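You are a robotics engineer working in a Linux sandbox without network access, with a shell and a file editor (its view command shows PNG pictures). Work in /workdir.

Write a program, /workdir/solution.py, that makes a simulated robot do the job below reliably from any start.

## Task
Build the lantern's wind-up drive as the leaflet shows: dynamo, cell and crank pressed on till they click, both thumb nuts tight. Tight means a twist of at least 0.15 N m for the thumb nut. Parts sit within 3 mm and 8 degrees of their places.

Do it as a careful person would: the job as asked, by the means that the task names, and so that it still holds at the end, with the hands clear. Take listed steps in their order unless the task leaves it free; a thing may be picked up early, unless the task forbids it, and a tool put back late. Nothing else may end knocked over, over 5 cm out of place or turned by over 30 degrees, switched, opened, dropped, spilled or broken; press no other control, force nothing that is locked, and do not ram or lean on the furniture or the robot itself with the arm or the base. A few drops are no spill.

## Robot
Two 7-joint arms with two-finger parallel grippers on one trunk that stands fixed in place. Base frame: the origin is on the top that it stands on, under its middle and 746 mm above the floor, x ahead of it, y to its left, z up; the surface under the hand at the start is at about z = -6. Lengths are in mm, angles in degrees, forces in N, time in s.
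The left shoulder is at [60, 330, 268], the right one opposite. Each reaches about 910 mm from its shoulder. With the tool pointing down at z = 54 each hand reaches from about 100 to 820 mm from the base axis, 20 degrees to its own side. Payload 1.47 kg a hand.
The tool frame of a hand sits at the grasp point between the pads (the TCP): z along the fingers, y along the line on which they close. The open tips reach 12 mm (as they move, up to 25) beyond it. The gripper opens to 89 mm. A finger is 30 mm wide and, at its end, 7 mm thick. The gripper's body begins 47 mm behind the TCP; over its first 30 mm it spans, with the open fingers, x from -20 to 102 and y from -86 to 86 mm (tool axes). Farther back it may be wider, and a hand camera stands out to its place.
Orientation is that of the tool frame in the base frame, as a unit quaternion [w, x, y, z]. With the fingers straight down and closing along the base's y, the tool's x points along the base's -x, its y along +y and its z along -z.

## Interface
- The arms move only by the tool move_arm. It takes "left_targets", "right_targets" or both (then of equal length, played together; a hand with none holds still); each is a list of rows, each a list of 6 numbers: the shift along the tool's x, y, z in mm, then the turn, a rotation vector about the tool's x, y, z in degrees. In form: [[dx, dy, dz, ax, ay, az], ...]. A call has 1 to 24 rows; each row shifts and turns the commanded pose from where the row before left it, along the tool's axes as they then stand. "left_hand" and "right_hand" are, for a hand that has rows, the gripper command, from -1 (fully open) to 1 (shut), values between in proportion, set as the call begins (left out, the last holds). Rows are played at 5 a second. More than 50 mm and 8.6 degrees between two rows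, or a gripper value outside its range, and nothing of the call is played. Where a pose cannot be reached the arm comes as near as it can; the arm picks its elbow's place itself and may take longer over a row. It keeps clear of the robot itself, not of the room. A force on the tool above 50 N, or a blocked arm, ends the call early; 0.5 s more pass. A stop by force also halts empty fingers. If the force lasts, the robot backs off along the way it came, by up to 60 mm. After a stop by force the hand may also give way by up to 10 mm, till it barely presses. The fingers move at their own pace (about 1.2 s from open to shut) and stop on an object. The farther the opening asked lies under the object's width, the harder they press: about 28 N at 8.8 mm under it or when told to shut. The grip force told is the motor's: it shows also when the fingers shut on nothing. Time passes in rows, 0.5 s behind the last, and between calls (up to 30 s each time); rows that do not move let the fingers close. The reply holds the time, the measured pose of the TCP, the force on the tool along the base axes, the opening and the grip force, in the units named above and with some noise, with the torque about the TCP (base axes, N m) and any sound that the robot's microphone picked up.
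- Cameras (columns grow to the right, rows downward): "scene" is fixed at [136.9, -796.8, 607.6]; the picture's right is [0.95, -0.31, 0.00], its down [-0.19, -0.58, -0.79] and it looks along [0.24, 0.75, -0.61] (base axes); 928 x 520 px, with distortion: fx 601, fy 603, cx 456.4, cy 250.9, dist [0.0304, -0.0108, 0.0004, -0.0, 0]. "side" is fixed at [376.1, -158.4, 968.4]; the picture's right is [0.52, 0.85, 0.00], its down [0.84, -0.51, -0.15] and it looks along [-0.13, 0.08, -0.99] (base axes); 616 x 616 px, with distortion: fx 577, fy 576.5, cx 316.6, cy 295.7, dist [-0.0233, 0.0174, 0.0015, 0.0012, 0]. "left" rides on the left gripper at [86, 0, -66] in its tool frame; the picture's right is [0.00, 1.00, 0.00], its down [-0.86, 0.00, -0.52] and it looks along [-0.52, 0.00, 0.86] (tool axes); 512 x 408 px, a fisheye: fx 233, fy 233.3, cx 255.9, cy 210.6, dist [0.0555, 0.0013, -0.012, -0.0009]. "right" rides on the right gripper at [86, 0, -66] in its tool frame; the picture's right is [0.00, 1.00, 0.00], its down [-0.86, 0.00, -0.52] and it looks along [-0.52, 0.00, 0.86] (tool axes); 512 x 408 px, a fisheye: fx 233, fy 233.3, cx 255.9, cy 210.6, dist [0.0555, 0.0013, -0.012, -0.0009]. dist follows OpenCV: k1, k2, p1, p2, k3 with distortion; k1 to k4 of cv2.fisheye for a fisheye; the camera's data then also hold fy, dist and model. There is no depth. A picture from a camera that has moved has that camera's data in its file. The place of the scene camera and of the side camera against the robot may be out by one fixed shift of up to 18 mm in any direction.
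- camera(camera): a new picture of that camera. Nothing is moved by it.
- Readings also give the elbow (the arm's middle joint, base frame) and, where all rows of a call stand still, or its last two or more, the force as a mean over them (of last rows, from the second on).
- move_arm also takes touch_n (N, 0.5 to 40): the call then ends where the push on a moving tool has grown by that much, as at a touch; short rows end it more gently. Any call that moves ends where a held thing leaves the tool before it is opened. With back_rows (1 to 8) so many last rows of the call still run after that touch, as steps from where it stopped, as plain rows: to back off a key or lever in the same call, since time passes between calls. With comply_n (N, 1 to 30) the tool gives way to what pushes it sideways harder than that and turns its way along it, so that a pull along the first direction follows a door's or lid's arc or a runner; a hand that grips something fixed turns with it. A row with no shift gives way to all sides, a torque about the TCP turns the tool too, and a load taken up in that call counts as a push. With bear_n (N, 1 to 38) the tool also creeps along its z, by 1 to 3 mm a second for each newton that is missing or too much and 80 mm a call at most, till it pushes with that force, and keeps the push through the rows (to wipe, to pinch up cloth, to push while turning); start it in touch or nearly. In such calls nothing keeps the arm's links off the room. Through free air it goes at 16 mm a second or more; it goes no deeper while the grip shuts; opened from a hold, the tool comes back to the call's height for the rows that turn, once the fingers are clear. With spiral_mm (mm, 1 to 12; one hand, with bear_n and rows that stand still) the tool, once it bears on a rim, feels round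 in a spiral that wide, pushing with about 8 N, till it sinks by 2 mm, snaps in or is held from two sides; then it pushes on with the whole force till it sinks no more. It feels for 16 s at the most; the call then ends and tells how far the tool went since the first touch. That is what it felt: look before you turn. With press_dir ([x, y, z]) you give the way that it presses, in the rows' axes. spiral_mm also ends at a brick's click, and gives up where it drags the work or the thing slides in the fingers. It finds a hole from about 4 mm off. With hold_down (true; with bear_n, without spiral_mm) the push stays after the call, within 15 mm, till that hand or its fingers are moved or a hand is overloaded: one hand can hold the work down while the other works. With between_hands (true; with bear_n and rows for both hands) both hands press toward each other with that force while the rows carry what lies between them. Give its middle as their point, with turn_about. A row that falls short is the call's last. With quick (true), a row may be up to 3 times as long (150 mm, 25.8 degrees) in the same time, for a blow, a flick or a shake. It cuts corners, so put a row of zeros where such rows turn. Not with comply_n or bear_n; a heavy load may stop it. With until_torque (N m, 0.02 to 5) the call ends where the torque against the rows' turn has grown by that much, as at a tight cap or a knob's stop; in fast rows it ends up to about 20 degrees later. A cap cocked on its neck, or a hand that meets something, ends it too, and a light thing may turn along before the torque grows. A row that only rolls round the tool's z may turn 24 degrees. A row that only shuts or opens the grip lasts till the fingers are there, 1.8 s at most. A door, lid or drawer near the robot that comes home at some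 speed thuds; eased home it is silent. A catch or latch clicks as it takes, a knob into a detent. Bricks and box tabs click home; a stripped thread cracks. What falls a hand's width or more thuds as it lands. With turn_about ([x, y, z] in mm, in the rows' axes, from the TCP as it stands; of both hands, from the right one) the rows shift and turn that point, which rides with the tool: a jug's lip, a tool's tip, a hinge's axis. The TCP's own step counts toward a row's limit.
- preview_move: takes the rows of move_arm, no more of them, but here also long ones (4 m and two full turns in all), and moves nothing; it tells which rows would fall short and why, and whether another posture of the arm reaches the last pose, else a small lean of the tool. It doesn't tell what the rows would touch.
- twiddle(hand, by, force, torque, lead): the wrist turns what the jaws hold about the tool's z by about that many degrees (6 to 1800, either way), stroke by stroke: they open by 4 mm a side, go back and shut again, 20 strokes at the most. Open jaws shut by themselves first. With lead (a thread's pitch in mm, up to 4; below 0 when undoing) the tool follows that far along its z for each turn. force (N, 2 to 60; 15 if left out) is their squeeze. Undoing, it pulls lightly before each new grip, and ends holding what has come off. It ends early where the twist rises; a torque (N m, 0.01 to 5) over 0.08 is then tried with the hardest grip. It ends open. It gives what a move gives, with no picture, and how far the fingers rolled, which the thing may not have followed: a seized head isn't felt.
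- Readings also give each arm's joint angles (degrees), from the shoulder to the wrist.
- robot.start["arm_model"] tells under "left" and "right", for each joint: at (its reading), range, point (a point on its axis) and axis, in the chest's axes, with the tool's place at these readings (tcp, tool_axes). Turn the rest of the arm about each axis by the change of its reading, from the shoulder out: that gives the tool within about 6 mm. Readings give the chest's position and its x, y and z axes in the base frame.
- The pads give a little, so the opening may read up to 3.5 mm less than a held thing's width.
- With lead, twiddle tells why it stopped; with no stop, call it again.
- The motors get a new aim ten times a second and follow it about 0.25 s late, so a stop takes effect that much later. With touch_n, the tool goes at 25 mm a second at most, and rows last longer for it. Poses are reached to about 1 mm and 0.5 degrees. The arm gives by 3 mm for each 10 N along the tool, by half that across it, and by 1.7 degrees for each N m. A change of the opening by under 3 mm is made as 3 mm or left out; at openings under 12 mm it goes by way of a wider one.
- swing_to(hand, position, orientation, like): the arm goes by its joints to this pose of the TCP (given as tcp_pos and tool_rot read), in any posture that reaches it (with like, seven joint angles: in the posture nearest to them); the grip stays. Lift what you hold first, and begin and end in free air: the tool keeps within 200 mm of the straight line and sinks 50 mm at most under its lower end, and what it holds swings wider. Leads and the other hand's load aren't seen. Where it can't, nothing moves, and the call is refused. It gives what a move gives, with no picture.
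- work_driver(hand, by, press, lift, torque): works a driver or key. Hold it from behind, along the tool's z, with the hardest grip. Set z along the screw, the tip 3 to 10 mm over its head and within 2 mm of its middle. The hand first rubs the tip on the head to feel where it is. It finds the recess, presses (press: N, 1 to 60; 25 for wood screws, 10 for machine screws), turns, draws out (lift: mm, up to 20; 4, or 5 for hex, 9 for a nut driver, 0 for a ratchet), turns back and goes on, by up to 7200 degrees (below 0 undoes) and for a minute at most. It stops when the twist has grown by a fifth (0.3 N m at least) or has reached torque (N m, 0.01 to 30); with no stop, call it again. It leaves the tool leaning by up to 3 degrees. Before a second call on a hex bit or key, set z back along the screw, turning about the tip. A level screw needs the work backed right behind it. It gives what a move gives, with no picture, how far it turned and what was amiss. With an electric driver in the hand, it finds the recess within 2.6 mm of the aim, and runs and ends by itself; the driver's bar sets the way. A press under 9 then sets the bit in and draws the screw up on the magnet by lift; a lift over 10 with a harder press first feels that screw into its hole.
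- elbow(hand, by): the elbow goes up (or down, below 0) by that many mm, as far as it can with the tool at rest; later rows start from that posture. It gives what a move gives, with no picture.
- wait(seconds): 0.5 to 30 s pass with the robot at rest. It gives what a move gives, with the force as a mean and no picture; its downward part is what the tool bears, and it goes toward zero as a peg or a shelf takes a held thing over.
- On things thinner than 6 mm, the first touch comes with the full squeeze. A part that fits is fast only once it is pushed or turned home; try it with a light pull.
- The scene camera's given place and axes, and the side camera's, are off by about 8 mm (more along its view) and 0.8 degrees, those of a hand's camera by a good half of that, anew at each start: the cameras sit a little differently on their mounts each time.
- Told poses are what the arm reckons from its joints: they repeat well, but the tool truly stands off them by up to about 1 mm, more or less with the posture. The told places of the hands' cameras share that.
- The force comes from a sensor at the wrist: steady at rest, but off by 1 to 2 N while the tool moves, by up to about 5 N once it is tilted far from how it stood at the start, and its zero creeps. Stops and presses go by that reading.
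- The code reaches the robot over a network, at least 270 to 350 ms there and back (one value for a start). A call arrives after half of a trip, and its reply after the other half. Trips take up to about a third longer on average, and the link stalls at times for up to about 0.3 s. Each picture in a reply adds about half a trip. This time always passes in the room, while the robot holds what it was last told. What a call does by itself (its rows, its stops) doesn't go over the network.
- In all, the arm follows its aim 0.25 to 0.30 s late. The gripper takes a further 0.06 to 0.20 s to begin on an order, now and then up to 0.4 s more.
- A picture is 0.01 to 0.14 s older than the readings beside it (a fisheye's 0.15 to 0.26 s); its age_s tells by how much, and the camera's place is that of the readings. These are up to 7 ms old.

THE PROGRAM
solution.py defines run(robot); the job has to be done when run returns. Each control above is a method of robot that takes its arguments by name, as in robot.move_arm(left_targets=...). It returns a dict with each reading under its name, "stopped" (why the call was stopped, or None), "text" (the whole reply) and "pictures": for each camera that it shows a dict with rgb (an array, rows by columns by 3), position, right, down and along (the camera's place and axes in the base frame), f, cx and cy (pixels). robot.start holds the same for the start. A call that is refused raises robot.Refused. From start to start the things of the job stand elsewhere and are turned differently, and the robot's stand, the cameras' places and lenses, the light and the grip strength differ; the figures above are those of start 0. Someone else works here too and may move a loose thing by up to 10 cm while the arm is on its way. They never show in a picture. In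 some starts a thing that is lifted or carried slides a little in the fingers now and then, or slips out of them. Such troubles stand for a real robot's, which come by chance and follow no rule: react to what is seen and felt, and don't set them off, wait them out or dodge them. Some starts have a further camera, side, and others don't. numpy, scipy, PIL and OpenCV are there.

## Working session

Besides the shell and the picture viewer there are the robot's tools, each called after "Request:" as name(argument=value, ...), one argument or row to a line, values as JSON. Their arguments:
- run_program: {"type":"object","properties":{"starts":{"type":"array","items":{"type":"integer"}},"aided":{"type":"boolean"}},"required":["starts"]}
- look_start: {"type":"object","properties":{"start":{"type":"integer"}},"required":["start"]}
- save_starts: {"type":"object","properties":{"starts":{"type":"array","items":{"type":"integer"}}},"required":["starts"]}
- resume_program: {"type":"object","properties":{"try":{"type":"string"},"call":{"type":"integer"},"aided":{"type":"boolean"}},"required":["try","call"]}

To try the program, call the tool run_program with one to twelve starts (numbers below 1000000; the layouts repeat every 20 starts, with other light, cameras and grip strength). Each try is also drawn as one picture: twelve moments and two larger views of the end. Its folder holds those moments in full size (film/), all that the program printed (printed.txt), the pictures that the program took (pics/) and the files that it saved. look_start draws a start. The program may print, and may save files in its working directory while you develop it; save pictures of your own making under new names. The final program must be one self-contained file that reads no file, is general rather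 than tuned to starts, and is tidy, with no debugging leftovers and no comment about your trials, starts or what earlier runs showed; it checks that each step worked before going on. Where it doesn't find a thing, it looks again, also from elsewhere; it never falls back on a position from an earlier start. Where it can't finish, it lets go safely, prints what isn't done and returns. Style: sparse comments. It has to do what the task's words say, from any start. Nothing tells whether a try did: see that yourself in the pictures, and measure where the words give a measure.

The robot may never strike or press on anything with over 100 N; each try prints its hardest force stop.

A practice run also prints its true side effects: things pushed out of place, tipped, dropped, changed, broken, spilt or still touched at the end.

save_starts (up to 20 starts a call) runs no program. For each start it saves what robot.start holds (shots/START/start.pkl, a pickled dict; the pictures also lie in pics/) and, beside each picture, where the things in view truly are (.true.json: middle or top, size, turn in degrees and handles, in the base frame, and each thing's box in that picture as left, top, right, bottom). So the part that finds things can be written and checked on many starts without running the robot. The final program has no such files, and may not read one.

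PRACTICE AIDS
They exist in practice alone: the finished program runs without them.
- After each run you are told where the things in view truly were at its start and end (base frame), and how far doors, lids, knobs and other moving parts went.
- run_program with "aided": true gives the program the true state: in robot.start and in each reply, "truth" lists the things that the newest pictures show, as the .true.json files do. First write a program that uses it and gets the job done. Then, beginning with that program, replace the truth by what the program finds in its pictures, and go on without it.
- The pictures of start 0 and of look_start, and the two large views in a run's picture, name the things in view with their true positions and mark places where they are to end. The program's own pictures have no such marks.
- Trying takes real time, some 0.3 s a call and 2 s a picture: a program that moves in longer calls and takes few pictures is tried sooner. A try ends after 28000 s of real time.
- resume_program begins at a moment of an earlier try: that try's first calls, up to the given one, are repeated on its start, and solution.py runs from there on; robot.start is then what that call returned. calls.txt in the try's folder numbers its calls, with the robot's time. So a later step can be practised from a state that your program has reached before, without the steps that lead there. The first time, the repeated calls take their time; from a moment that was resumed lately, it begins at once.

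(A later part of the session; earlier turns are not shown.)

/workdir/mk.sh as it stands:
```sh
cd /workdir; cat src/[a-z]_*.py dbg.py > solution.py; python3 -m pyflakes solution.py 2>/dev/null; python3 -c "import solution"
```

```bash
cd /workdir && cat src/i_job.py
```

```text
# ---------------------------------------------------------------- the job

PITCH = 1.0
TIGHT, AMPLY_TIGHT = 0.165, 0.2
ATTEMPTS = 10


class Load:
    """A thing in a hand: its pose in tool axes, the opening on it, and the stance it was picked in."""

    def __init__(self, thing, held, width, origin):
        self.thing, self.held, self.width, self.origin = thing, held, width, origin


class Job(Planner):
    def __init__(self, robot):
        super().__init__(robot)
        self.arm, self.last_seen, self.done = self.arms["right"], None, []

    def offset(self, seat, T):
        return inv(self.frame @ seat.pose) @ T

    def take_stance(self, arm, stances, space):
        for stance in stances[:8]:
            with contextlib.suppress(NoWay):
                self.go(arm, stance.hover, space, stance.joints, [stance.tool])
                return stance
        raise NoWay(f"no free way for the {arm.name} arm")

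    def pick(self, thing, plan):
        arm, kind, grasp = plan.arm, thing.kind, plan.grasp
        self.tried.append(plan.pick.tool)
        self.use(arm)
        self.open_to(arm, plan.pick.opening)
        self.take_stance(arm, [plan.pick], self.space())
        self.arm, view, solids = arm, self.snap(arm), self.solids(thing)
        pose = fit_part([view], kind, thing.pose, solids, (0.5, 0.5, 0.01, 0.01, 0.01, 0.3), (3, 2, 1.5))
        count, score = edge_score(view, kind.shape, pose, solids, kind.rough)
        self.robot.note('plan', thing.kind.name, arm.name, plan.direct, [plan.grasp.cost, plan.pick.cost, plan.places[0].cost], 'lean', angle(plan.pick.tool[:3, 2], -Z), angle(plan.places[0].tool[:3, 2], -Z), 'left', angle((plan.places[0].tool @ inv(grasp.tool))[:3, 2], Z))  #dbg
        self.robot.note('pregrasp', kind.name, count, score, pose[:3, 3] - thing.pose[:3, 3])  #dbg
        if count > 25 and score < 0.15:
            raise Trouble(f"the {kind.name} has moved")
        if count > 25:
            thing.pose = pose
        T = thing.pose @ grasp.tool
        arm.steer(shift(0, 0, plan.pick.rise - 8) @ T, touch_n=5) or arm.steer(T, touch_n=5)
        if not arm.is_at(T, 1.8):
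            raise Trouble(f"something is in the way at the {kind.name}")
        arm.grip(0)
        if abs(arm.opening - grasp.width) > 3.5:
            arm.grip(plan.pick.opening)
            raise Trouble(f"the fingers missed the {kind.name}")
        held = inv(arm.pose) @ thing.pose
        point = apply(held, grasp.point)
        held = shift(0, -point[1], 0) @ about(point, align((held @ grasp.tool)[:3, 1], Y)) @ held
        arm.load = Load(thing, held, arm.opening, Stance(0, arm.pose, plan.pick.joints, plan.pick.opening, plan.pick.rise))
        self.snap(arm)  #dbg

    def release(self, arm, stance):
        load, arm.load = arm.load, None
        load.thing.pose = arm.pose @ load.held
        arm.grip(stance.opening)
        arm.rise(stance.rise + 15)

    def set_down(self, arm, stances):
        stance = self.take_stance(arm, stances, self.space(arm.load.thing))
        arm.steer(shift(0, 0, 8) @ stance.tool, touch_n=4) or arm.steer(stance.tool, 1.2, touch_n=4)
        self.release(arm, stance)

    def insert(self, arm, seat, goal, rise):
        def tool(up):
            return shift(0, 0, up) @ self.frame @ goal @ inv(arm.load.held)

        def left():
            return self.offset(seat, arm.pose @ arm.load.held)[2, 3]

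        def where(tag):  #dbg
            self.robot.note(tag, self.offset(seat, arm.pose @ arm.load.held)[:3, 3], rotvec(arm.pose @ inv(tool(0))))  #dbg

        entered = 2.5 if seat.kind is PLATE else seat.depth - 2.2
        for up, step in ((rise - 2, 5), (seat.depth + 4.5, 2), (seat.depth + 2, 2), (seat.depth - 3.2, 1)):
            if arm.steer(tool(up), step, touch_n=3.5):
                break
        where('entry')  #dbg
        for feel in ({}, {"spiral_mm": 2}, {"spiral_mm": 4}, None):
            if 1 < left() < seat.depth - 2.2 and seat.kind is not NUT:
                arm.rise(-left() - 1, 4.0, touch_n=5)
                where('down')  #dbg
            if left() < (1.5 if feel == {} and seat.depth > 12 else entered):
                return
            if feel is not None:
                arm.push(8, **feel)
                where(f'push {feel}')  #dbg
        raise Trouble(f"the {seat.kind.name} does not find its place")

    def mount(self, arm, seat, plan):
        thing = arm.load.thing
        stance = self.take_stance(arm, plan.places, self.space(thing))
        goal = seat.pose @ turn(Z, heading(self.offset(seat, stance.tool @ inv(plan.grasp.tool))[:, 0]))
        arm.rest()
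        view = self.snap(arm)
        arm.load.held = fit_held(view, thing.kind, arm.load.held)
        thing.pose = view.tool @ arm.load.held
        self.track_frame(view)
        self.sounds.clear()
        self.insert(arm, seat, goal, stance.rise)
        if thing.kind is NUT:
            self.screw(arm, 300)
        self.release(arm, stance)
        thing.seat = seat
        thing.pose = shift(0, 0, max(self.offset(seat, thing.pose)[2, 3], 0) * (seat.depth < 12)) @ self.frame @ goal
        self.check(arm, thing)

    def check(self, arm, thing):
        """Look at a part on its seat from above; returns how high over the seat it stands."""
        kind, view = thing.kind, self.snap(arm)
        self.track_frame(view)
        solids = self.solids(thing)
        thing.pose = fit_part([view], kind, thing.pose, solids, (0.1, 0.1, 2, 0.1, 0.1, 3), (4, 3, 2, 1.5))
        self.robot.note('seated', kind.name, edge_score(view, kind.shape, thing.pose, solids, kind.rough), self.offset(thing.seat, thing.pose)[:3, 3], heading(self.offset(thing.seat, thing.pose)[:, 0]))  #dbg
        if edge_score(view, kind.shape, thing.pose, solids, kind.rough)[1] < 0.15:
            thing.seat = None
            raise Trouble(f"the {kind.name} does not sit in its place")
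        return self.offset(thing.seat, thing.pose)[2, 3]

    def stand_over(self, arm, point, opening):
        """Bring the upright finger tips 8 mm over the point; returns the pose with them at it."""
        self.open_to(arm, opening)
        for yaw in (0, 60, -60, 120, -120):
            T = shift(point + tip_reach(opening) * Z) @ turn(Z, heading(-arm.pose[:, 0]) + yaw) @ DOWN
            strain, q = self.posture(arm, [shift(0, 0, 8) @ T], self.space())
            if strain < 5 and abs(q[6]) < (120 if opening else 170):
                with contextlib.suppress(NoWay):
                    self.go(arm, shift(0, 0, 8) @ T, self.space(), q, [T])
                    return T
        raise NoWay(f"no free way for the {arm.name} arm")

    def clicked(self):
        return [sound for sound in self.sounds if sound in ("snap", "click", "pop")][-1:] in (["snap"], ["click"])

    def press_home(self, arm, thing):
        T = self.stand_over(arm, apply(self.frame @ thing.seat.pose, thing.kind.crown * Z), 0)
        arm.steer(shift(0, 0, -2) @ T, 1.5, touch_n=3)
        for force in (16, 27, 38, 38):
            arm.push(force)
            self.robot.note('press', force, arm.pose[2, 3] - T[2, 3], self.sounds)  #dbg
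            if self.clicked():
                break
        arm.rise(35)
        self.open_to(arm, 45)
        if self.check(arm, thing) > 3 or not self.clicked():
            raise Trouble(f"the {thing.kind.name} has not clicked home")

    def screw(self, arm, degrees):
        reply = arm.call("twiddle", hand=arm.name, by=degrees, force=15 if degrees > 0 else 40,
                         torque=0.06 if degrees > 0 else 0.4, lead=PITCH * float(np.sign(degrees)))
        arm.aim = arm.pose
        return reply["stopped"]

    def wring(self, arm):
        """Roll the hard-gripped nut a little at a time; returns the twist that it withstood."""
        arm.rest()
        free, twists = arm.read("wrist_torque")[2], [0.0]
        arm.grip(0)
        while len(twists) < 8 and sorted(twists)[-2:][0] < AMPLY_TIGHT:
            arm.play([[0, 0, 0, 0, 0, 1.2]] * 3 + [STILL] * 3)
            twists.append(arm.read("wrist_torque")[2] - free)
        self.robot.note('twists', free, twists)  #dbg
        arm.grip(NUT.width + 10)
        arm.aim = arm.pose
        return sorted(twists)[-2]

    def tighten(self, arm, thing):
        def straddle():
            arm.steer(self.stand_over(arm, apply(thing.pose, NUT.tips * Z), NUT.width + 10), 2.0, touch_n=4)

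        def look():
            arm.rise(35)
            return self.check(arm, thing)

        straddle()
        for _ in range(5):
            if self.screw(arm, 900) or self.offset(thing.seat, arm.pose)[2, 3] < tip_reach(NUT.width) + 1:
                break
        left = look()
        straddle()
        twist = self.wring(arm)
        if left > 3 and twist > TIGHT:
            self.screw(arm, -400)
        if look() > 3 or twist < TIGHT:
            raise Trouble("a thumb nut is not tight")

    def loose(self, kind):
        things = [thing for thing in self.things if thing.kind is kind and not thing.seat]
        return min(things, key=lambda thing: thing.tilt // 10) if things else None

    def advance(self, seat, attempt):
        """Bring a loose part onto the seat, or into a better position for that."""
        if not self.loose(seat.kind):
            self.search(seat.kind, self.last_seen)
        thing = self.loose(seat.kind)
        self.last_seen = thing.centre
        arms = self.arms_for(thing.centre)
        self.arm = next((plan.arm for plan in self.plans(thing, seat, arms)), arms[attempt % 2])
        try:
            self.inspect(self.arm, thing)
        except NoWay:
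            self.arm = self.other(self.arm)
            self.inspect(self.arm, thing)
        x, y, z = self.offset(seat, thing.pose)[:3, 3]
        if np.hypot(x, y) < 2.5 and z < (3 if seat.depth > 12 else seat.depth - 1.5) and thing.tilt < 5:
            thing.seat = seat
            return
        for plan in self.plans(thing, seat, [self.arm, self.other(self.arm)])[:8]:
            try:
                self.pick(thing, plan)
            except NoWay:
                self.robot.note('noway', plan.arm.name, plan.cost)  #dbg
                continue
            return self.mount(plan.arm, seat, plan) if plan.direct else self.set_down(plan.arm, plan.places)
        raise Trouble(f"no way to take hold of the {thing.kind.name}")

    def empty_hand(self, arm):
        """Put back what the hand still holds, and lift it into free air."""
        load = arm.load
        if load:
            with contextlib.suppress(Trouble):
                arm.rest()
                self.back_off(arm, self.space(load.thing))
                self.set_down(arm, [load.origin])
        if arm.load:
            arm.load, self.last_seen = None, apply(arm.pose @ load.held, load.thing.kind.middle)
            self.things.remove(load.thing)
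            if arm.opening > 0.6 * load.width:
                arm.rise(-arm.pose[2, 3], 4.0, touch_n=4)
                arm.grip(load.width + 10)
        self.back_off(arm, self.space())

    def fit(self, seat):
        self.tried = []
        for attempt in range(ATTEMPTS):
            try:
                if not any(thing.seat is seat for thing in self.things):
                    self.advance(seat, attempt)
                for thing in (thing for thing in self.things if thing.seat is seat):
                    if seat.clicks:
                        self.press_home(self.arm, thing)
                    if seat.kind is NUT:
                        self.tighten(self.arm, thing)
                    return self.done.append(seat)
            except Trouble as trouble:
                self.robot.note('TROUBLE', trouble)  #dbg
                print(f"Trying again: {trouble}")
                self.empty_hand(self.arm)
                with contextlib.suppress(Trouble):
                    self.open_to(self.arm, FULL_OPEN)
                    self.refind_frame(self.arm)
        raise Trouble(f"the {seat.kind.name} could not be fitted")

    def build(self):
        self.survey()
        self.last_seen = self.frame[:3, 3]
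        for seat in SEATS:
            self.fit(seat)

    def stand_clear(self):
        for arm in (self.arm, self.other(self.arm)) if self.frame is not None else ():
            with contextlib.suppress(Trouble):
                self.empty_hand(arm)
                self.park(arm, self.space())


def run(robot):
    robot = Spy(robot)  #dbg
    job = Job(robot)
    try:
        job.build()
        print("Done: the drive is built, its three press fits have clicked and both nuts are tight.")
    except Trouble as trouble:
        left = ", ".join(seat.kind.name for seat in SEATS if seat not in job.done)
        print(f"Stopped because {trouble}. Not fitted: {left}.")
    finally:
        job.stand_clear()
        robot.close()  #dbg
```

```bash
cd /workdir && cat src/e_see.py src/f_find.py
```

```text
# ---------------------------------------------------------------- seeing

def ramp(v, low, high):
    return np.clip((v - low) / (high - low), 0, 1)


class Camera:
    """A hand camera: its lens, how it truly sits on its mount, and the board's colour as it sees it."""

    def __init__(self, pic):
        self.lens, self.fix = Lens(pic), np.eye(4)
        self.board_tint = np.array([-0.05, -0.05])


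class View:
    def __init__(self, pic, camera, tool, opening):
        self.camera, self.lens, self.told, self.tool = camera, camera.lens, told_pose(pic), tool
        self.img = cv2.GaussianBlur(pic["rgb"].astype(np.float32), (0, 0), 0.6)
        self.solids = [(seen_hand(round(opening)), tool)]

    @property
    def pose(self):
        return self.told @ self.camera.fix

    @property
    def eye(self):
        return self.pose[:3, 3]

    def project(self, P):
        return self.lens.project(apply(inv(self.pose), P))

    def scale(self, point):
        return self.lens.f[0] / norm(point - self.eye)

    def sees(self, P, solids=(), margin=1.0):
        uv, eye = self.project(P), self.eye
        size = np.array(self.lens.size[::-1])
        ok = (np.abs(uv - size / 2) < size / 2 - 5).all(-1) & (norm(uv - self.lens.c) < 0.48 * size[0])
        for shape, T in self.solids + list(solids):
            ok[ok] = shape.hits(apply(inv(T), eye), (P[ok] - eye) @ T[:3, :3], margin) > 1
        return ok

    def outline(self, shape, T, step, solids=()):
        """Visible edge points of a shape, with their pixels and normals."""
        P, along = shape.edges(apply(inv(T), self.eye), step)
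        ok = self.sees(apply(T, P), solids)
        P, along = P[ok], along[ok]
        uv = self.project(apply(T, P))
        return P, uv, unit(self.project(apply(T, P + 0.1 * along)) - uv)[:, ::-1] * [1, -1]

    def snap(self, uv, normals, reach, rough=0.0):
        """Offset along each normal to the likeliest edge within reach, and how clear that edge is."""
        pad = np.ceil(reach + 1.5 + 2 * rough)
        s = np.arange(-pad, pad + 0.1, 0.5)
        line = uv[:, None] + s[:, None] * normals[:, None]
        side = normals[:, None, ::-1] * [1, -1]
        taps = [sample(self.img, line + k * side) for k in np.linspace(-1, 1, 5) * (1 + 1.3 * rough)]
        profile, sideways = np.mean(taps, 0), (taps[-1] - taps[0]) / (2 + 2.6 * rough)
        if rough:
            profile = ndimage.gaussian_filter1d(profile, 2 * rough, axis=1)
        slope, s = norm(profile[:, 2:] - profile[:, :-2]) * (1 + rough / 2), s[2:-2]
        a, b, c = slope[:, :-2], slope[:, 1:-1], slope[:, 2:]
        faint = 2.0 + 0.03 * profile[:, 2:-2].mean(-1) + 1.5 * norm(sideways[:, 2:-2])
        clear = b * b / (b * b + faint * faint) * ((b >= a) & (b > c) & (np.abs(s) <= reach + 0.25))
        pick = np.arange(len(uv)), (clear * np.exp(-(s / reach) ** 2)).argmax(1)
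        return s[pick[1]] + 0.25 * (a - c)[pick] / np.minimum((a - 2 * b + c)[pick], -1e-3), clear[pick]

    def colours(self, uv):
        """Red/green and blue/green log ratios against the board's, and brightness."""
        rgb = sample(self.img, uv) + 2
        tint = np.log(rgb[..., ::2] / rgb[..., 1:2]) - self.camera.board_tint
        return tint[..., 0], tint[..., 1], rgb.mean(-1)

    def ambient(self):
        return cv2.medianBlur(self.img.mean(-1).astype(np.uint8), 151).astype(np.float32) + 1

    def paint(self, name, uv):
        """How much each pixel looks like the paint, from -1 to 1."""
        red, blue, light = self.colours(uv)
        shade = light / (sample(self.ambient, uv) + 1)
        gold = ramp(-blue, 0.18, 0.3) * ramp(red, 0, 0.08) * ramp(red, 0.5, 0.4)
        green = ramp(-red, 0.05, 0.16) * ramp(-blue, 0.02, 0.1)
        grey = ramp(red, 0.015, 0.04) * ramp(red, 0.14, 0.09) * ramp(blue, -0.08, -0.03) * ramp(blue, 0.12, 0.08)
        return 2 * {
            "yellow": np.maximum(gold, 0.5 * ramp(light, 215, 235)),
            "brass": np.maximum(gold, 0.5 * ramp(light, 215, 235)),
            "green": green,
            "blue": ramp(blue - red, 0.07, 0.17) * ramp(blue, 0.03, 0.1),
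            "white": grey * ramp(shade, 0.4, 1.0),
            "black": (0.35 + 0.65 * grey) * ramp(shade, 0.95, 0.6) * (1 - gold),
            "steel": (0.5 + 0.15 * grey) * (1 - np.maximum(gold, green)),
        }[name] - 1


@functools.lru_cache(maxsize=None)
def seen_hand(opening):
    return Shape(boxes=[(-24, 33, -56, 56, -90, -44)] + finger_boxes(opening))


def fit_edges(views, shape, poses, spread, reaches, solids=(), rough=0.0, step=1.5):
    """Find the small vector x, about `spread` in size, for which the shape at poses(x) lies on the views' edges."""
    x, prior = np.zeros(len(spread)), np.diag(1 / np.square(spread))
    to_camera = [inv(view.pose) for view in views]
    for reach in reaches:
        found, weights = [], []
        for view, T in zip(views, poses(x)):
            P, uv, normals = view.outline(shape, T, step, solids)
            offset, clear = view.snap(uv, normals, reach, rough * view.scale(T[:3, 3]))
            found.append((P, uv + np.clip(offset, -reach, reach)[:, None] * normals, normals))
            weights.append(clear)

        def misses(x):
            return np.concatenate([((view.lens.project(apply(C @ T, P)) - uv) * normals).sum(1)
                                   for view, C, T, (P, uv, normals) in zip(views, to_camera, poses(x), found)])

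        miss, dx = misses(x), 0 * x
        J = np.stack([(misses(x + 0.01 * e) - miss) / 0.01 for e in np.eye(len(x))], 1)
        for soft in (0.8, 0.5, 0.35, 0.3, 0.3):
            JW = J.T * np.concatenate(weights) / (1 + ((miss + J @ dx) / (soft * reach)) ** 2) ** 1.5
            dx = -np.linalg.solve(JW @ J + prior * reach, JW @ miss + prior @ x * reach)
        x = x + dx
    return x


def edge_score(view, shape, T, solids=(), rough=0.0):
    """How many edge points show in the view, and their share that lies on an edge."""
    _, uv, normals = view.outline(shape, T, 1.5, solids)
    scale = view.scale(T[:3, 3])
    offset, clear = view.snap(uv, normals, 2.0 + rough, rough * scale)
    return len(uv), (clear * np.exp(-(offset / (0.5 + scale * (0.4 + 0.4 * rough))) ** 2)).sum() / max(len(uv), 1)


def slid(T, x):
    return shift(x[0], x[1], x[2]) @ T @ turn(Z, x[3])


def spot_frame(view):
    """Rough poses of what looks like the frame's red base."""
    cell = 3.0
    xs, ys = np.arange(100, 700, cell), np.arange(-500, 500, cell)
    P = np.stack(np.meshgrid(xs, ys, [8.0]), -1).reshape(-1, 3)
    red, blue, _ = view.colours(view.project(P))
    mask = ((red > 0.5) & (blue > -0.45 * red) & view.sees(P)).reshape(len(ys), len(xs)).astype(np.uint8)
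    for bridge in (3, 25):
        whole = cv2.morphologyEx(mask, cv2.MORPH_CLOSE, np.ones((bridge, bridge)))
        whole = cv2.morphologyEx(whole, cv2.MORPH_OPEN, np.ones((13, 13)))
        for contour in cv2.findContours(whole, cv2.RETR_EXTERNAL, cv2.CHAIN_APPROX_SIMPLE)[0]:
            (i, j), (a, b), yaw = cv2.minAreaRect(contour)
            if 185 < max(a, b) * cell < 240 and 85 < min(a, b) * cell < 120 and cv2.contourArea(contour) > 0.7 * a * b:
                yield shift(xs[0] + i * cell, ys[0] + j * cell, 2) @ turn(Z, (yaw + 90 * (b > a)) % 180 - 180)


def fit_frame(view, guess, solids=(), reaches=(4, 2.5, 1.5, 1.5), lift=0.3):
    x = fit_edges([view], FRAME, lambda x: [slid(guess, x)], [10, 10, lift, 5], reaches, solids, step=2.5)
    return slid(guess, x)


def calibrate(views, frame):
    """Settle the mount of the views' camera and the frame's pose together."""
    camera = views[0].camera

    def mount(x):
        return shift(x[4:7]) @ spin(x[7:10])

    def poses(x):
        return [view.pose @ inv(view.pose @ mount(x)) @ slid(frame, x) for view in views]

    for reaches in ((16, 14, 12, 10, 8, 8, 6, 6, 4, 4), (3, 2, 2, 1.5, 1.5)):
        x = fit_edges(views, FRAME, poses, [10, 10, 10, 3] + [5] * 3 + [0.5] * 3, reaches, step=3.0)
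        camera.fix, frame = camera.fix @ mount(x), slid(frame, x)
    return frame


def balance(view, frame):
    """Take the camera's colour cast from the board round the frame."""
    P = apply(frame, list(itertools.product(range(-240, 241, 10), range(-110, 111, 10), [0])))
    red, blue, _ = view.colours(view.project(P[view.sees(P, [(FRAME, frame)])]))
    view.camera.board_tint = view.camera.board_tint + [np.median(red), np.median(blue)]


# ---------------------------------------------------------------- finding parts

class Patch:
    """Maps of a view around a point: edges in eight directions, then the paints of a kind."""

    def __init__(self, view, kind, centre, reach, slack):
        self.view, self.kind, self.centre = view, kind, centre
        self.ring = apply(align(Z, centre - view.eye), [turn(Z, a)[:3, 0] for a in np.arange(16) * 22.5]) * (kind.radius + 3)
        scale = view.scale(centre)
        half = int(1.25 * scale * (kind.radius + 1.8 * reach)) + 6
        self.corner, self.size = np.round(view.project(centre)) - half, 2 * half + 1
        uv = np.stack(np.meshgrid(np.arange(self.size), np.arange(self.size)), -1).astype(np.float32)
        rough = kind.rough * scale
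        img = cv2.GaussianBlur(sample(view.img, uv + self.corner), (0, 0), 0.6 + rough)
        dx, dy = (cv2.Sobel(img, -1, *d) / 8 * (1 + rough / 2) for d in ((1, 0), (0, 1)))
        ways = [np.array([np.cos(a), np.sin(a)], np.float32) for a in np.arange(8) * np.pi / 8]
        slopes = [norm(dx * a + dy * b) for a, b in ways]
        maps = []
        for k, (way, slope) in enumerate(zip(ways, slopes)):
            faint = 1.5 + 0.025 * img.mean(-1) + 1.5 * slopes[k - 4]
            crest = np.maximum(slope - 0.5 * np.maximum(*(sample(slope, uv + s * (3 + rough) * way) for s in (-1, 1))), 0)
            crest *= (slope >= sample(slope, uv + way)) & (slope >= sample(slope, uv - way))
            clear = crest ** 2 / (crest ** 2 + faint ** 2)
            steps = np.linspace(-1.5, 1.5, 2 * int(1.5 * slack * scale) + 3)
            wide = [cv2.warpAffine(clear, np.c_[np.eye(2), np.round(s * slack * scale * way)], clear.shape)
                    * np.exp(-s * s) for s in steps]
            maps.append(cv2.GaussianBlur(np.max(wide, 0), (0, 0), 0.7))
        self.maps = np.array(maps + [view.paint(name, uv + self.corner) for name in kind.paints], np.float32).ravel()

    def index(self, uv):
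        return np.round(uv).astype(int) @ [1, self.size]

    def scores(self, T, offsets, solids):
        """Edge and paint agreement of the kind at T, for each shift of T."""
        view, kind = self.view, self.kind
        moves = self.index(view.project(self.centre + offsets) - view.project(self.centre))

        def total(layers, uv):
            at = self.index(uv - self.corner) + layers * self.size ** 2
            return self.maps.take(at[:, None] + moves, mode="clip").sum(0)

        _, uv, normals = view.outline(kind.shape, T, kind.radius / 8, solids)
        layers = np.round(np.arctan2(normals[:, 1], normals[:, 0]) * 8 / np.pi).astype(int) % 8
        edges = (total(layers, uv) - 0.1 * len(uv)) / 60
        P, pieces, area = kind.faces(apply(inv(T), view.eye))
        shown = view.sees(apply(T, P), solids)
        inside = total(8 + pieces[shown], view.project(apply(T, P[shown]))) * area / kind.area
        ring = self.ring + apply(T, kind.middle)
        ring = ring[view.sees(ring, solids) & (kind.colour != "steel")]
        outside = (total(8 + kind.paints.index(kind.colour), view.project(ring)) + len(ring)) / 32
        return edges + 0.6 * (inside - outside)


def nudged(kind, T, x):
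    return shift(x[:3]) @ about(apply(T, kind.middle), spin(x[3:6])) @ T


def fit_part(views, kind, T, solids, spread=(4, 4, 4, 15, 15, 15), reaches=(4, 3, 2, 1.5)):
    """Each view may stand a little off its told place."""
    def poses(x):
        pose = nudged(kind, T, x)
        return [shift(own) @ pose for own in x[6:].reshape(-1, 3)]

    spread = list(spread) + [0.1] * 3 * len(views)
    return nudged(kind, T, fit_edges(views, kind.shape, poses, spread, reaches, solids, kind.rough))


def match_part(views, kind, centre, solids, space, reach=10.0):
    """The pose of the kind near the centre that suits all views best: (score, pose)."""
    def unsupported(T):
        low = space.height(apply(T, kind.points)).min()
        return 0.05 * max(-low - 3, 0) + 0.02 * np.clip(low - 8, 0, 10) + 0.15 * (T[2, 2] < -0.6)

    slack = max(2.0, reach / 6)
    axis = np.arange(-reach, reach + 0.1, slack)
    offsets = np.array([o for o in itertools.product(axis, repeat=3) if norm(o) < 1.2 * reach])
    patches = [Patch(view, kind, centre, reach, slack) for view in views]
    rough = []
    for R in kind.attitudes:
        T = shift(centre) @ R @ shift(-kind.middle)
        score = np.mean([patch.scores(T, offsets, solids) for patch in patches], 0)
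        T = shift(offsets[score.argmax()]) @ T
        rough.append((score.max() - unsupported(T), T))
    patches = [Patch(view, kind, centre, reach, 0.8) for view in views]
    fits = [fit_part(views, kind, T, solids) for _, T in sorted(rough, key=lambda r: -r[0])[:8]]
    return max(((np.mean([patch.scores(T, np.zeros((1, 3)), solids) for patch in patches]) - unsupported(T), T)
                for T in fits), key=lambda f: f[0])


class Spotter:
    """Finds places over the ground where several views agree on a paint."""
    CELL = 4.0

    def __init__(self, views, solids, board):
        xs, ys = np.arange(-460, 461, self.CELL), np.arange(-340, 250, self.CELL)
        self.views, self.points = views, apply(board, np.stack(np.meshgrid(xs, ys, [0, 9, 18, 28.0]), -1))
        self.pixels = [view.project(self.points) for view in views]
        self.feet = [view.eye + (self.points - view.eye) * (board[2, 3] - view.eye[2]) / (self.points - view.eye)[..., 2:]
                     for view in views]
        self.shown = [view.sees(feet, solids, 4.0) for view, feet in zip(views, self.feet)]

    def hide(self, shape, T):
        self.shown = [shown & view.sees(feet, [(shape, T)], 5.0)
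                      for view, feet, shown in zip(self.views, self.feet, self.shown)]

    def places(self, kind):
        blur = (4.5 if kind.colour == "brass" else 0.33 * kind.radius) / self.CELL
        votes = sum(shown * np.maximum(view.paint(kind.colour, uv), 0)
                    for view, uv, shown in zip(self.views, self.pixels, self.shown))
        heat = ndimage.gaussian_filter(votes / (sum(self.shown) + 1.0), (blur, blur, 0))
        heat -= ndimage.gaussian_filter(heat, (4 * blur, 4 * blur, 0))
        heat[..., 4 if kind is DYNAMO else 3 if kind in (NUT, CELL) else 2:] = 0
        while heat.max() > 0.09:
            best = self.points[np.unravel_index(heat.argmax(), heat.shape)]
            heat[norm((self.points - best)[..., :2]) < kind.radius + 8] = 0
            yield best


def telling_views(views, point, solids, count=4):
    """A few near views that see the point from different sides."""
    ring = point + 10 * np.array([X, Y, -X, -Y, Z])
    left, chosen = [view for view in views if view.sees(ring, solids).sum() > 3], []
    while left and len(chosen) < count:
        chosen.append(max(left, key=lambda view: view.scale(point) * min(
            [35] + [angle(view.eye - point, other.eye - point) for other in chosen])))
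        left.remove(chosen[-1])
    return chosen


def capped(views, T):
    """The cell's pose, turned end for end if its silver cap shows at the other end."""
    disc, wrong = np.array(list(itertools.product((-3, 0, 3), (-3, 0, 3), [0]))), 0
    for view, end in itertools.product(views, (0, 1)):
        P, side = apply(T, disc + end * CELL.height * Z), 2 * end - 1
        wrong += side * max(side * unit(view.eye - P[4]) @ T[:3, 2] - 0.15, 0) * view.paint("green", view.project(P)).mean()
    return T @ about(CELL.middle, turn(X, 180)) if wrong > 0 else T


def fit_held(view, kind, held):
    """Where a part now sits between the pads, in tool axes."""
    x = fit_edges([view], kind.shape, lambda x: [view.tool @ shift(x) @ held], (0.3, 0.3, 0.03), (3, 2, 1.5, 1.5), (),
                  kind.rough, 1.0)
    return shift(x) @ held
```

```bash
cd /workdir && cat src/g_scene.py; cat dev.py vis.py
```

```text
# ---------------------------------------------------------------- what stands where

LOOSE = (YELLOW, BLUE, WHITE, CELL, NUT, NUT, DYNAMO, CRANK)
STATIONS = ((80, 60), (250, 40), (250, -140), (80, -190))
FAR_STATIONS = ((380, -50), (330, 170), (220, -260), (0, -270), (0, -80))
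FRAME_POINTS, HOLDER_POINTS = FRAME.surface(3.0), HOLDERS.surface(4.0)


class Thing:
    def __init__(self, kind, pose):
        self.kind, self.pose, self.seat = kind, pose, None

    @property
    def centre(self):
        return apply(self.pose, self.kind.middle)

    @property
    def tilt(self):
        return angle(self.pose[:3, 2], Z)


def convincing(kind):
    return {DYNAMO: 0.2, CRANK: 0.25, CELL: 0.35}.get(kind, 0.42)


class Scene(Mover):
    def __init__(self, robot):
        super().__init__(robot)
        self.cameras = {name: Camera(robot.start["pictures"][name]) for name in HANDS}
        self.frame = self.board = None
        self.things, self.levels = [], {}
        feet = [arm.shoulder for arm in self.arms.values()]
        self.body = Shape([(x, y, 66, -20, 400) for x, y, _ in feet] + [(0, 0, 52, -20, 90), (0, 0, 62, -20, 8)],
                          [(x - 90, x + 82, y - 82, y + 82, -20, 8) for x, y, _ in feet])
        self.body_points = Shape(boxes=self.body.boxes).surface(6.0)

    def solids(self, but=None):
        fixed = [(FRAME, self.frame), (HOLDERS, self.board), (LEAFLET, self.board @ LEAFLET_PLACE), (self.body, np.eye(4))]
        return fixed + [(thing.kind.shape, thing.pose) for thing in self.things if thing is not but]

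    def space(self, but=None):
        points = [apply(thing.pose, thing.kind.points) for thing in self.things if thing is not but]
        fixed = [apply(self.frame, FRAME_POINTS), apply(self.board, HOLDER_POINTS), self.body_points]
        return Space(self.board, np.vstack(points + fixed))

    def set_frame(self, frame):
        for thing in self.things:
            if thing.seat:
                thing.pose = frame @ inv(self.frame) @ thing.pose
        self.frame = frame

    def use(self, arm):
        """Take heights as this arm reckons them."""
        lift = shift(0, 0, self.levels[arm.name] - self.board[2, 3])
        self.frame, self.board = lift @ self.frame, lift @ self.board
        for thing in self.things:
            thing.pose = lift @ thing.pose

    def arms_for(self, point):
        def bother(arm):
            far = norm(point[:2] - arm.shoulder[:2])
            return far + 5 * max(230 - far, 0) + 0.2 * norm(arm.pose[:3, 3] - point)
        return sorted(self.arms.values(), key=bother)

    def snap(self, arm):
        pic = self.robot.camera(camera=arm.name)["pictures"][arm.name]
        self.robot.keep(self, arm, pic)  #dbg
        return View(pic, self.cameras[arm.name], arm.pose, arm.opening)

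    def look(self, arm, point, size, views=(), wanted=None, at=None):
        self.go_see(arm, point, size, self.space(), [view.eye for view in views], self.solids(at), wanted)
        return self.snap(arm)

    def frame_in(self, view, guesses=()):
        solids = [(thing.kind.shape, inv(self.frame) @ thing.pose) for thing in self.things if thing.seat]
        for guess in (*spot_frame(view), *guesses):
            mounted = [(shape, guess @ T) for shape, T in solids]
            frame = fit_frame(view, guess, mounted, (8, 6, 4, 3, 2, 1.5), lift=10)
            if edge_score(view, FRAME, frame, mounted)[1] > 0.27:
                return frame
        return None

    def overviews(self):
        for arm in self.arms.values():
            yield View(self.robot.start["pictures"][arm.name], self.cameras[arm.name], arm.pose, arm.opening)
        open_air = Space(shift(2000, 0, 100), np.zeros((0, 3)))
        for x, y in itertools.product((330, 470), (0, -200, 200)):
            arm = self.arms["left" if y > 0 else "right"]
            with contextlib.suppress(NoWay):
                self.go(arm, shift(x, y, 310) @ DOWN, open_air)
            yield self.snap(arm)

    def find_frame(self):
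        for view in self.overviews():
            self.frame = self.board = self.frame_in(view)
            if self.frame is not None:
                return
        raise Trouble("the frame is not to be seen")

    def side_of(self, arm):
        return 1 if arm.name == "right" else -1

    def calibrate(self, arm):
        """Circle the frame to learn how the camera sits on the hand."""
        side, views = self.side_of(arm), []
        for far, yaw, lean, ahead in ((320, 10, 0, 22), (190, 10, -20, 25), (170, 10, 20, 15), (190, 90, 0, 20),
                                      (190, 150, 0, 25)):
            T = turn(Z, heading(self.frame[:, 1]) - side * yaw) @ turn(Y, lean) @ DOWN
            eye = apply(self.frame, [0, 0, 30]) - (T @ turn(Y, -ahead))[:3, 2] * far
            with contextlib.suppress(NoWay):
                self.go(arm, placed(T, eye) @ shift(-CAMERA_AT), self.space())
                views.append(self.snap(arm))
        guess = next((frame for frame in map(self.frame_in, views) if frame is not None), None)
        if guess is None or len(views) < 3:
            raise Trouble(f"the {arm.name} camera cannot be checked against the frame")
        self.frame = calibrate(views, guess)
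        self.levels[arm.name] = self.frame[2, 3]
        balance(views[0], self.frame)
        self.robot.note('calib', arm.name, self.frame[:3, 3], heading(self.frame[:, 0]), views[0].camera.fix[:3, 3], [edge_score(v, FRAME, self.frame)[1] for v in views])  #dbg

    def feel_level(self, arm):
        """Touch the frame's floor: it fixes the camera's height better than pictures do."""
        spot = apply(self.frame, [10, -31, FLOOR + tip_reach(0)])
        T = shift(spot) @ turn(Z, heading(self.frame[:, 1]) + self.side_of(arm) * 90) @ DOWN
        arm.grip(0)
        self.go(arm, shift(0, 0, 8) @ T, self.space())
        touched = arm.follow([shift(0, 0, -4) @ T], 0.6, touch_n=3)
        arm.rest()
        error = arm.pose[2, 3] - spot[2]
        self.robot.note('level', arm.name, touched is not None, error)  #dbg
        arm.rise(40)
        if touched and abs(error) < 3.5:
            camera = self.cameras[arm.name]
            camera.fix = shift(-error * TOOL_Z_IN_CAMERA) @ camera.fix
            self.levels[arm.name] += error

    def settle_board(self, views):
        guess = placed(self.board, [*self.board[:2, 3], self.frame[2, 3]])
        x = fit_edges(views, BOARD, lambda x: [slid(guess, x)] * len(views), [10, 10, 0.01, 2], (8, 6, 4, 3, 2),
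                      self.solids(), step=6.0)
        x = fit_edges(views, HOLDERS, lambda y: [slid(guess, x + y)] * len(views), [2, 2, 0.01, 0.3], (4, 3, 2, 1.5)) + x
        return slid(guess, x)

    def survey(self):
        self.find_frame()
        rests = [(AXLE, shift(x, y, 0)) for x, y in BUSHES] + [(PLATE, shift(PLATE_REST))]
        views = []
        for arm in self.arms.values():
            self.things = [Thing(kind, self.board @ T) for kind, T in rests]
            self.calibrate(arm)
            if norm(self.frame[:2, 3] - self.board[:2, 3]) < 18:
                self.board = self.frame
            self.board = placed(self.board, [*self.board[:2, 3], self.frame[2, 3]])
            for x, y in STATIONS:
                with contextlib.suppress(NoWay):
                    views.append(self.look(arm, apply(self.board, [self.side_of(arm) * x, y, 0]), 90))
            self.feel_level(arm)
            self.use(arm)
        self.robot.note('board', (inv(self.board) @ self.settle_board(views))[:3, 3])  #dbg
        self.board = self.settle_board(views)
        self.things = [Thing(kind, self.board @ T) for kind, T in rests]
        self.identify(views)

    def missing(self):
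        kinds = list(LOOSE)
        for thing in self.things:
            if thing.kind in kinds:
                kinds.remove(thing.kind)
        return kinds

    def identify(self, views):
        spotter, space = Spotter(views, self.solids(), self.board), self.space()
        for kind in self.missing():
            best = (0.6 * convincing(kind), None)
            for place in itertools.islice(spotter.places(kind), 5):
                near = telling_views(views, place, self.solids())
                if len(near) > 1:
                    best = max(best, match_part(near, kind, place, self.solids(), space, 15.0), key=lambda m: m[0])
                if best[0] > convincing(kind):
                    break
            self.robot.note('identify', kind.name, best[0], best[1] is not None and (apply(best[1], kind.middle), angle(best[1][:3, 2], Z)))  #dbg
            if best[1] is not None:
                self.things.append(Thing(kind, self.rested(kind, best[1])))
                spotter.hide(kind.shape, best[1])

    def search(self, kind, near):
        """Look about, from near outwards, until a loose part of the kind shows."""
        places = apply(self.board, [(side * x, y, 0) for x, y in STATIONS + FAR_STATIONS for side in (-1, 1)])
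        near, views = np.array([*near[:2], self.board[2, 3]]), []
        for place in [near, near, near, *sorted(places, key=lambda place: norm(place - near))]:
            arm = self.arms_for(place)[0]
            self.use(arm)
            with contextlib.suppress(NoWay):
                self.open_to(arm, FULL_OPEN)
                views.append(self.look(arm, place, 80, views[-2:]))
                if len(views) % 3 == 0:
                    self.identify(views[-9:])
            if kind not in self.missing():
                return
        raise Trouble(f"no {kind.name} is to be seen")

    def open_to(self, arm, opening):
        if abs(arm.opening - opening) < 1.5:
            return
        space, sweep = self.space(), np.linspace(arm.opening, opening, 7)
        arm.rise(next((up for up in range(0, 120, 10) if min(space.hand_gap(shift(0, 0, up) @ arm.pose, *sweep)) > 5), 120))
        arm.grip(opening)

    def rested(self, kind, T):
        """The pose with what is left of a tilt taken out, if no step of the ground could cause it."""
        centre = apply(T, kind.middle)
        if kind in (NUT, AXLE, PLATE) and T[2, 2] < 0:
            T = T @ about(kind.middle, turn(X, 180))
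        axis = T[:3, 2]
        if angle(axis, Z) < (1.5 if kind in (AXLE, PLATE) else 150 / kind.radius):
            T = about(centre, align(axis, Z)) @ T
            low = self.space().height(apply(T, kind.points)).min()
            return shift(0, 0, -0.6 * low * (abs(low) < 2.5)) @ T
        if kind.round and abs(angle(axis, Z) - 90) < min(280 / kind.height, 10):
            return about(centre, align(axis, axis * [1, 1, 0])) @ T
        return T

    def inspect(self, arm, thing):
        """Fix a loose part's pose from close by; forget the part if it is not there."""
        kind, views = thing.kind, []
        level = unit(thing.pose[:3, 2] * [1, 1, 0])
        self.use(arm)
        self.open_to(arm, max(arm.opening, 30))
        for wanted in (level, None, -level) if kind is CELL and 45 < thing.tilt < 135 else (None,) * 3:
            views.append(self.look(arm, thing.centre, min(kind.radius, 45), views, wanted, thing))
        solids = self.solids(thing)
        if kind.colour == "steel":
            T = fit_part(views, kind, thing.pose, solids, (3, 3, 1, 1, 1, 3), (6, 4, 3, 2, 1.5))
            score, least = np.mean([edge_score(view, kind.shape, T, solids)[1] for view in views]), 0.2
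        else:
            (score, T), least = match_part(views, kind, thing.centre, solids, self.space(thing)), convincing(kind)
        self.robot.note('inspect', kind.name, score, apply(T, kind.middle), angle(T[:3, 2], Z), apply(T, kind.middle) - thing.centre, self.space().height(apply(T, kind.points)).min())  #dbg
        if score < least:
            self.things.remove(thing)
            raise Trouble(f"the {kind.name} is not where it was")
        thing.pose = self.rested(kind, capped(views, T) if kind is CELL else T)

    def track_frame(self, view):
        solids = [(thing.kind.shape, thing.pose) for thing in self.things]
        frame = fit_frame(view, self.frame, solids, lift=0.01)
        self.robot.note('frame', *edge_score(view, FRAME, frame, solids), (inv(self.frame) @ frame)[:2, 3], heading((inv(self.frame) @ frame)[:, 0]))  #dbg
        if edge_score(view, FRAME, frame, solids)[1] < 0.22:
            raise Trouble("the frame has moved")
        self.set_frame(frame)

    def refind_frame(self, arm):
        views = []
        self.use(arm)
        for _ in range(4):
            views.append(self.look(arm, self.frame[:3, 3], 80, views))
            frame = self.frame_in(views[-1], [self.frame])
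            if frame is not None:
                self.set_frame(placed(frame, [*frame[:2, 3], self.frame[2, 3]]))
                return self.track_frame(views[-1])
        raise Trouble("the frame is not to be seen")
import pickle,glob,time,sys,os
for _f in sorted(glob.glob('/workdir/src/[a-z]_*.py')):
    exec(compile(open(_f).read(),_f,'exec'))
from vis import save,tile,look_at
RUNS=['005_start0','005_start2','005_start14','006_start4','006_start9','006_start13','006_start17','006_start18','006_start19']
def tool_of(r,h):
    T=shift(r[h+'_tcp_pos']); T[:3,:3]=Rot.from_quat(np.roll(r[h+'_tool_rot'],-1)).as_matrix(); return T
def load(run):
    cams={};out=[]
    for f in sorted(glob.glob(f'/workdir/runs/{run}/snap*.pkl')):
        d=pickle.load(open(f,'rb')); p,r=d[:2]; w=os.path.basename(f)[:-4].split('_'); h='left' if 'left' in w else 'right'
        cams.setdefault(h,Camera(p))
        v=View(p,cams[h],tool_of(r,h),r[h+'_opening']); v.hand=h; v.tag=w[-1]; v.n=int(w[0][4:]); v.pic=p; v.r=r
        v.truth,v.c=d[2:] if len(d)>2 else (None,None)
        out.append(v)
    return out
def overlay(v,shape,T,px=300,solids=(),zoom=1.25,step=1.5):
    P,_=shape.edges(apply(inv(T),v.eye),step); al=v.project(apply(T,P))
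    _,uv,_=v.outline(shape,T,step,solids)
    c=(al.min(0)+al.max(0))/2; k=px/(np.ptp(al,axis=0).max()*zoom)
    A=np.array([[-k,0,px/2+k*c[0]],[0,-k,px/2+k*c[1]]]);im=cv2.warpAffine((255*(np.clip(v.img,0,255)/255)**0.75).astype(np.uint8),A,(px,px),flags=cv2.INTER_CUBIC)
    for q in uv@A[:,:2].T+A[:,2]:
        q=np.round(q).astype(int)
        if px>=300: cv2.circle(im,tuple(q),1,(0,255,255),-1)
        elif 0<=q.min() and q.max()<px: im[q[1],q[0]]=(0,255,255)
    return im
np.set_printoptions(precision=2,suppress=True,linewidth=170)
def loadcal(run):
    vs=load(run); cf=f'/tmp/cal_{run}.pkl'
    if not os.path.exists(cf):
        o={}
        for h in HANDS:
            sv=[v for v in vs if v.hand==h and v.tag=='survey']; fv=[v for v in vs if v.hand==h and v.tag=='frame']
            F=calibrate(sv+fv,fit_frame(sv[1],next(spot_frame(sv[1])),reaches=(8,6,4,3,2,1.5),lift=10)); o[h]=(F,sv[0].camera.fix)
        pickle.dump(o,open(cf,'wb'))
    o=pickle.load(open(cf,'rb'))
    for v in vs: v.F,v.camera.fix=o[v.hand]
    for h in HANDS:
        v=[v for v in vs if v.hand==h][1]; balance(v,v.F)
    return vs
TAGS=dict(yellow=YELLOW,blue=BLUE,white=WHITE,dynamo=DYNAMO,cell=CELL,nut=NUT,crank=CRANK)
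def groups(tags=TAGS,runs=RUNS):
    for r in runs:
        vs=[v for v in loadcal(r) if not (r=='005_start14' and v.n>=32)]
        for k,g in itertools.groupby([v for v in vs if v.tag in tags],lambda v:(v.tag,tuple(v.c))):
            yield r,k[0],list(g)
class Fake:
    Refused=Exception
    def __init__(s,n): s.start=pickle.load(open(f'/workdir/shots/{n}/start.pkl','rb'))
    def note(s,*a): print('##',*[np.round(x,2) if isinstance(x,(float,np.ndarray)) else x for x in a])
KINDS={k.name:k for k in (YELLOW,BLUE,WHITE,DYNAMO,CELL,NUT,CRANK,AXLE,PLATE)}
def kept(pat,by=''):
    for f in sorted(glob.glob(f'/workdir/runs/{pat}.pkl')):
        d=pickle.load(open(f,'rb'))
        if by not in d['by']: continue
        c=Camera(d['pic']); c.fix=d['fix']; c.board_tint=d['tint']
        v=View(d['pic'],c,d['tool'],d['opening']); v.d=d; v.f=f[14:-4]
        yield v
import numpy as np, cv2, pickle, glob
from base import *
def project(pic, P):
    P = np.asarray(P, float)
    d = P - pic['position']
    x, y, z = d @ pic['right'], d @ pic['down'], d @ pic['along']
    k = pic['dist']
    if pic['model'] == 'fisheye':
        r = np.hypot(x, y) + 1e-9; t = np.arctan2(r, z); t2 = t * t
        s = t * (1 + t2 * (k[0] + t2 * (k[1] + t2 * (k[2] + t2 * k[3])))) / r
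        u, v = x * s, y * s
    else:
        x, y = x / z, y / z; r2 = x * x + y * y
        s = 1 + r2 * (k[0] + r2 * (k[1] + r2 * k[4]))
        u = x * s + 2 * k[2] * x * y + k[3] * (r2 + 2 * x * x)
        v = y * s + k[2] * (r2 + 2 * y * y) + 2 * k[3] * x * y
    return np.stack([pic['f'] * u + pic['cx'], pic['fy'] * v + pic['cy']], -1)
def plane_view(pic, c, eu, ev, w, h, res):
    uu, vv = np.meshgrid((np.arange(int(w/res)) - w/res / 2) * res, (np.arange(int(h/res)) - h/res / 2) * res)
    P = np.asarray(c) + uu[..., None] * eu + vv[..., None] * ev
    m = project(pic, P).astype(np.float32)
    return cv2.remap(pic['rgb'], m[..., 0], m[..., 1], cv2.INTER_CUBIC)
def look_at(pic, c, w=80, px=400):
    d = np.asarray(c,float) - pic['position']; d /= np.linalg.norm(d)
    up = Z if abs(d[2])<0.98 else X
    r = np.cross(d, up); r /= np.linalg.norm(r); dn = np.cross(d, r)
    return plane_view(pic, c, r, dn, w, w, w / px)
def save(f, im): cv2.imwrite(f, np.ascontiguousarray(im[..., ::-1]) if im.ndim==3 else im)
def tile(ims, n):
    ims = list(ims)
    h=max(i.shape[0] for i in ims); w=max(i.shape[1] for i in ims)
    ims=[np.pad(i,((0,h-i.shape[0]),(0,w-i.shape[1]),(0,0))) for i in ims]
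    while len(ims) % n: ims.append(ims[0] * 0)
    return np.vstack([np.hstack(ims[i:i + n]) for i in range(0, len(ims), n)])
def rays(pic, uv):
    uv=np.asarray(uv,float)
    x=(uv[...,0]-pic['cx'])/pic['f']; y=(uv[...,1]-pic['cy'])/pic['fy']
    rd=np.hypot(x,y)+1e-9; t=rd.copy(); k=pic['dist']
    for _ in range(8):
        t2=t*t; t=rd/(1+t2*(k[0]+t2*(k[1]+t2*(k[2]+t2*k[3]))))
    s=np.sin(t)/rd
    return (x*s)[...,None]*pic['right']+(y*s)[...,None]*pic['down']+np.cos(t)[...,None]*pic['along']
def corr(pic, c):
    A=np.stack([pic['right'],pic['down'],pic['along']],1)
    q=dict(pic); q['position']=pic['position']+A@c[:3]
    A=A@Rot.from_rotvec(np.radians(c[3:6])).as_matrix()
    q['right'],q['down'],q['along']=A.T
    if len(c)>6:
        q['f']=pic['f']+c[6];q['fy']=pic['fy']+c[6];q['cx']=pic['cx']+c[7];q['cy']=pic['cy']+c[8]
    return q
```

```bash
cd /workdir && sh mk.sh
```

```text
(no output)
```

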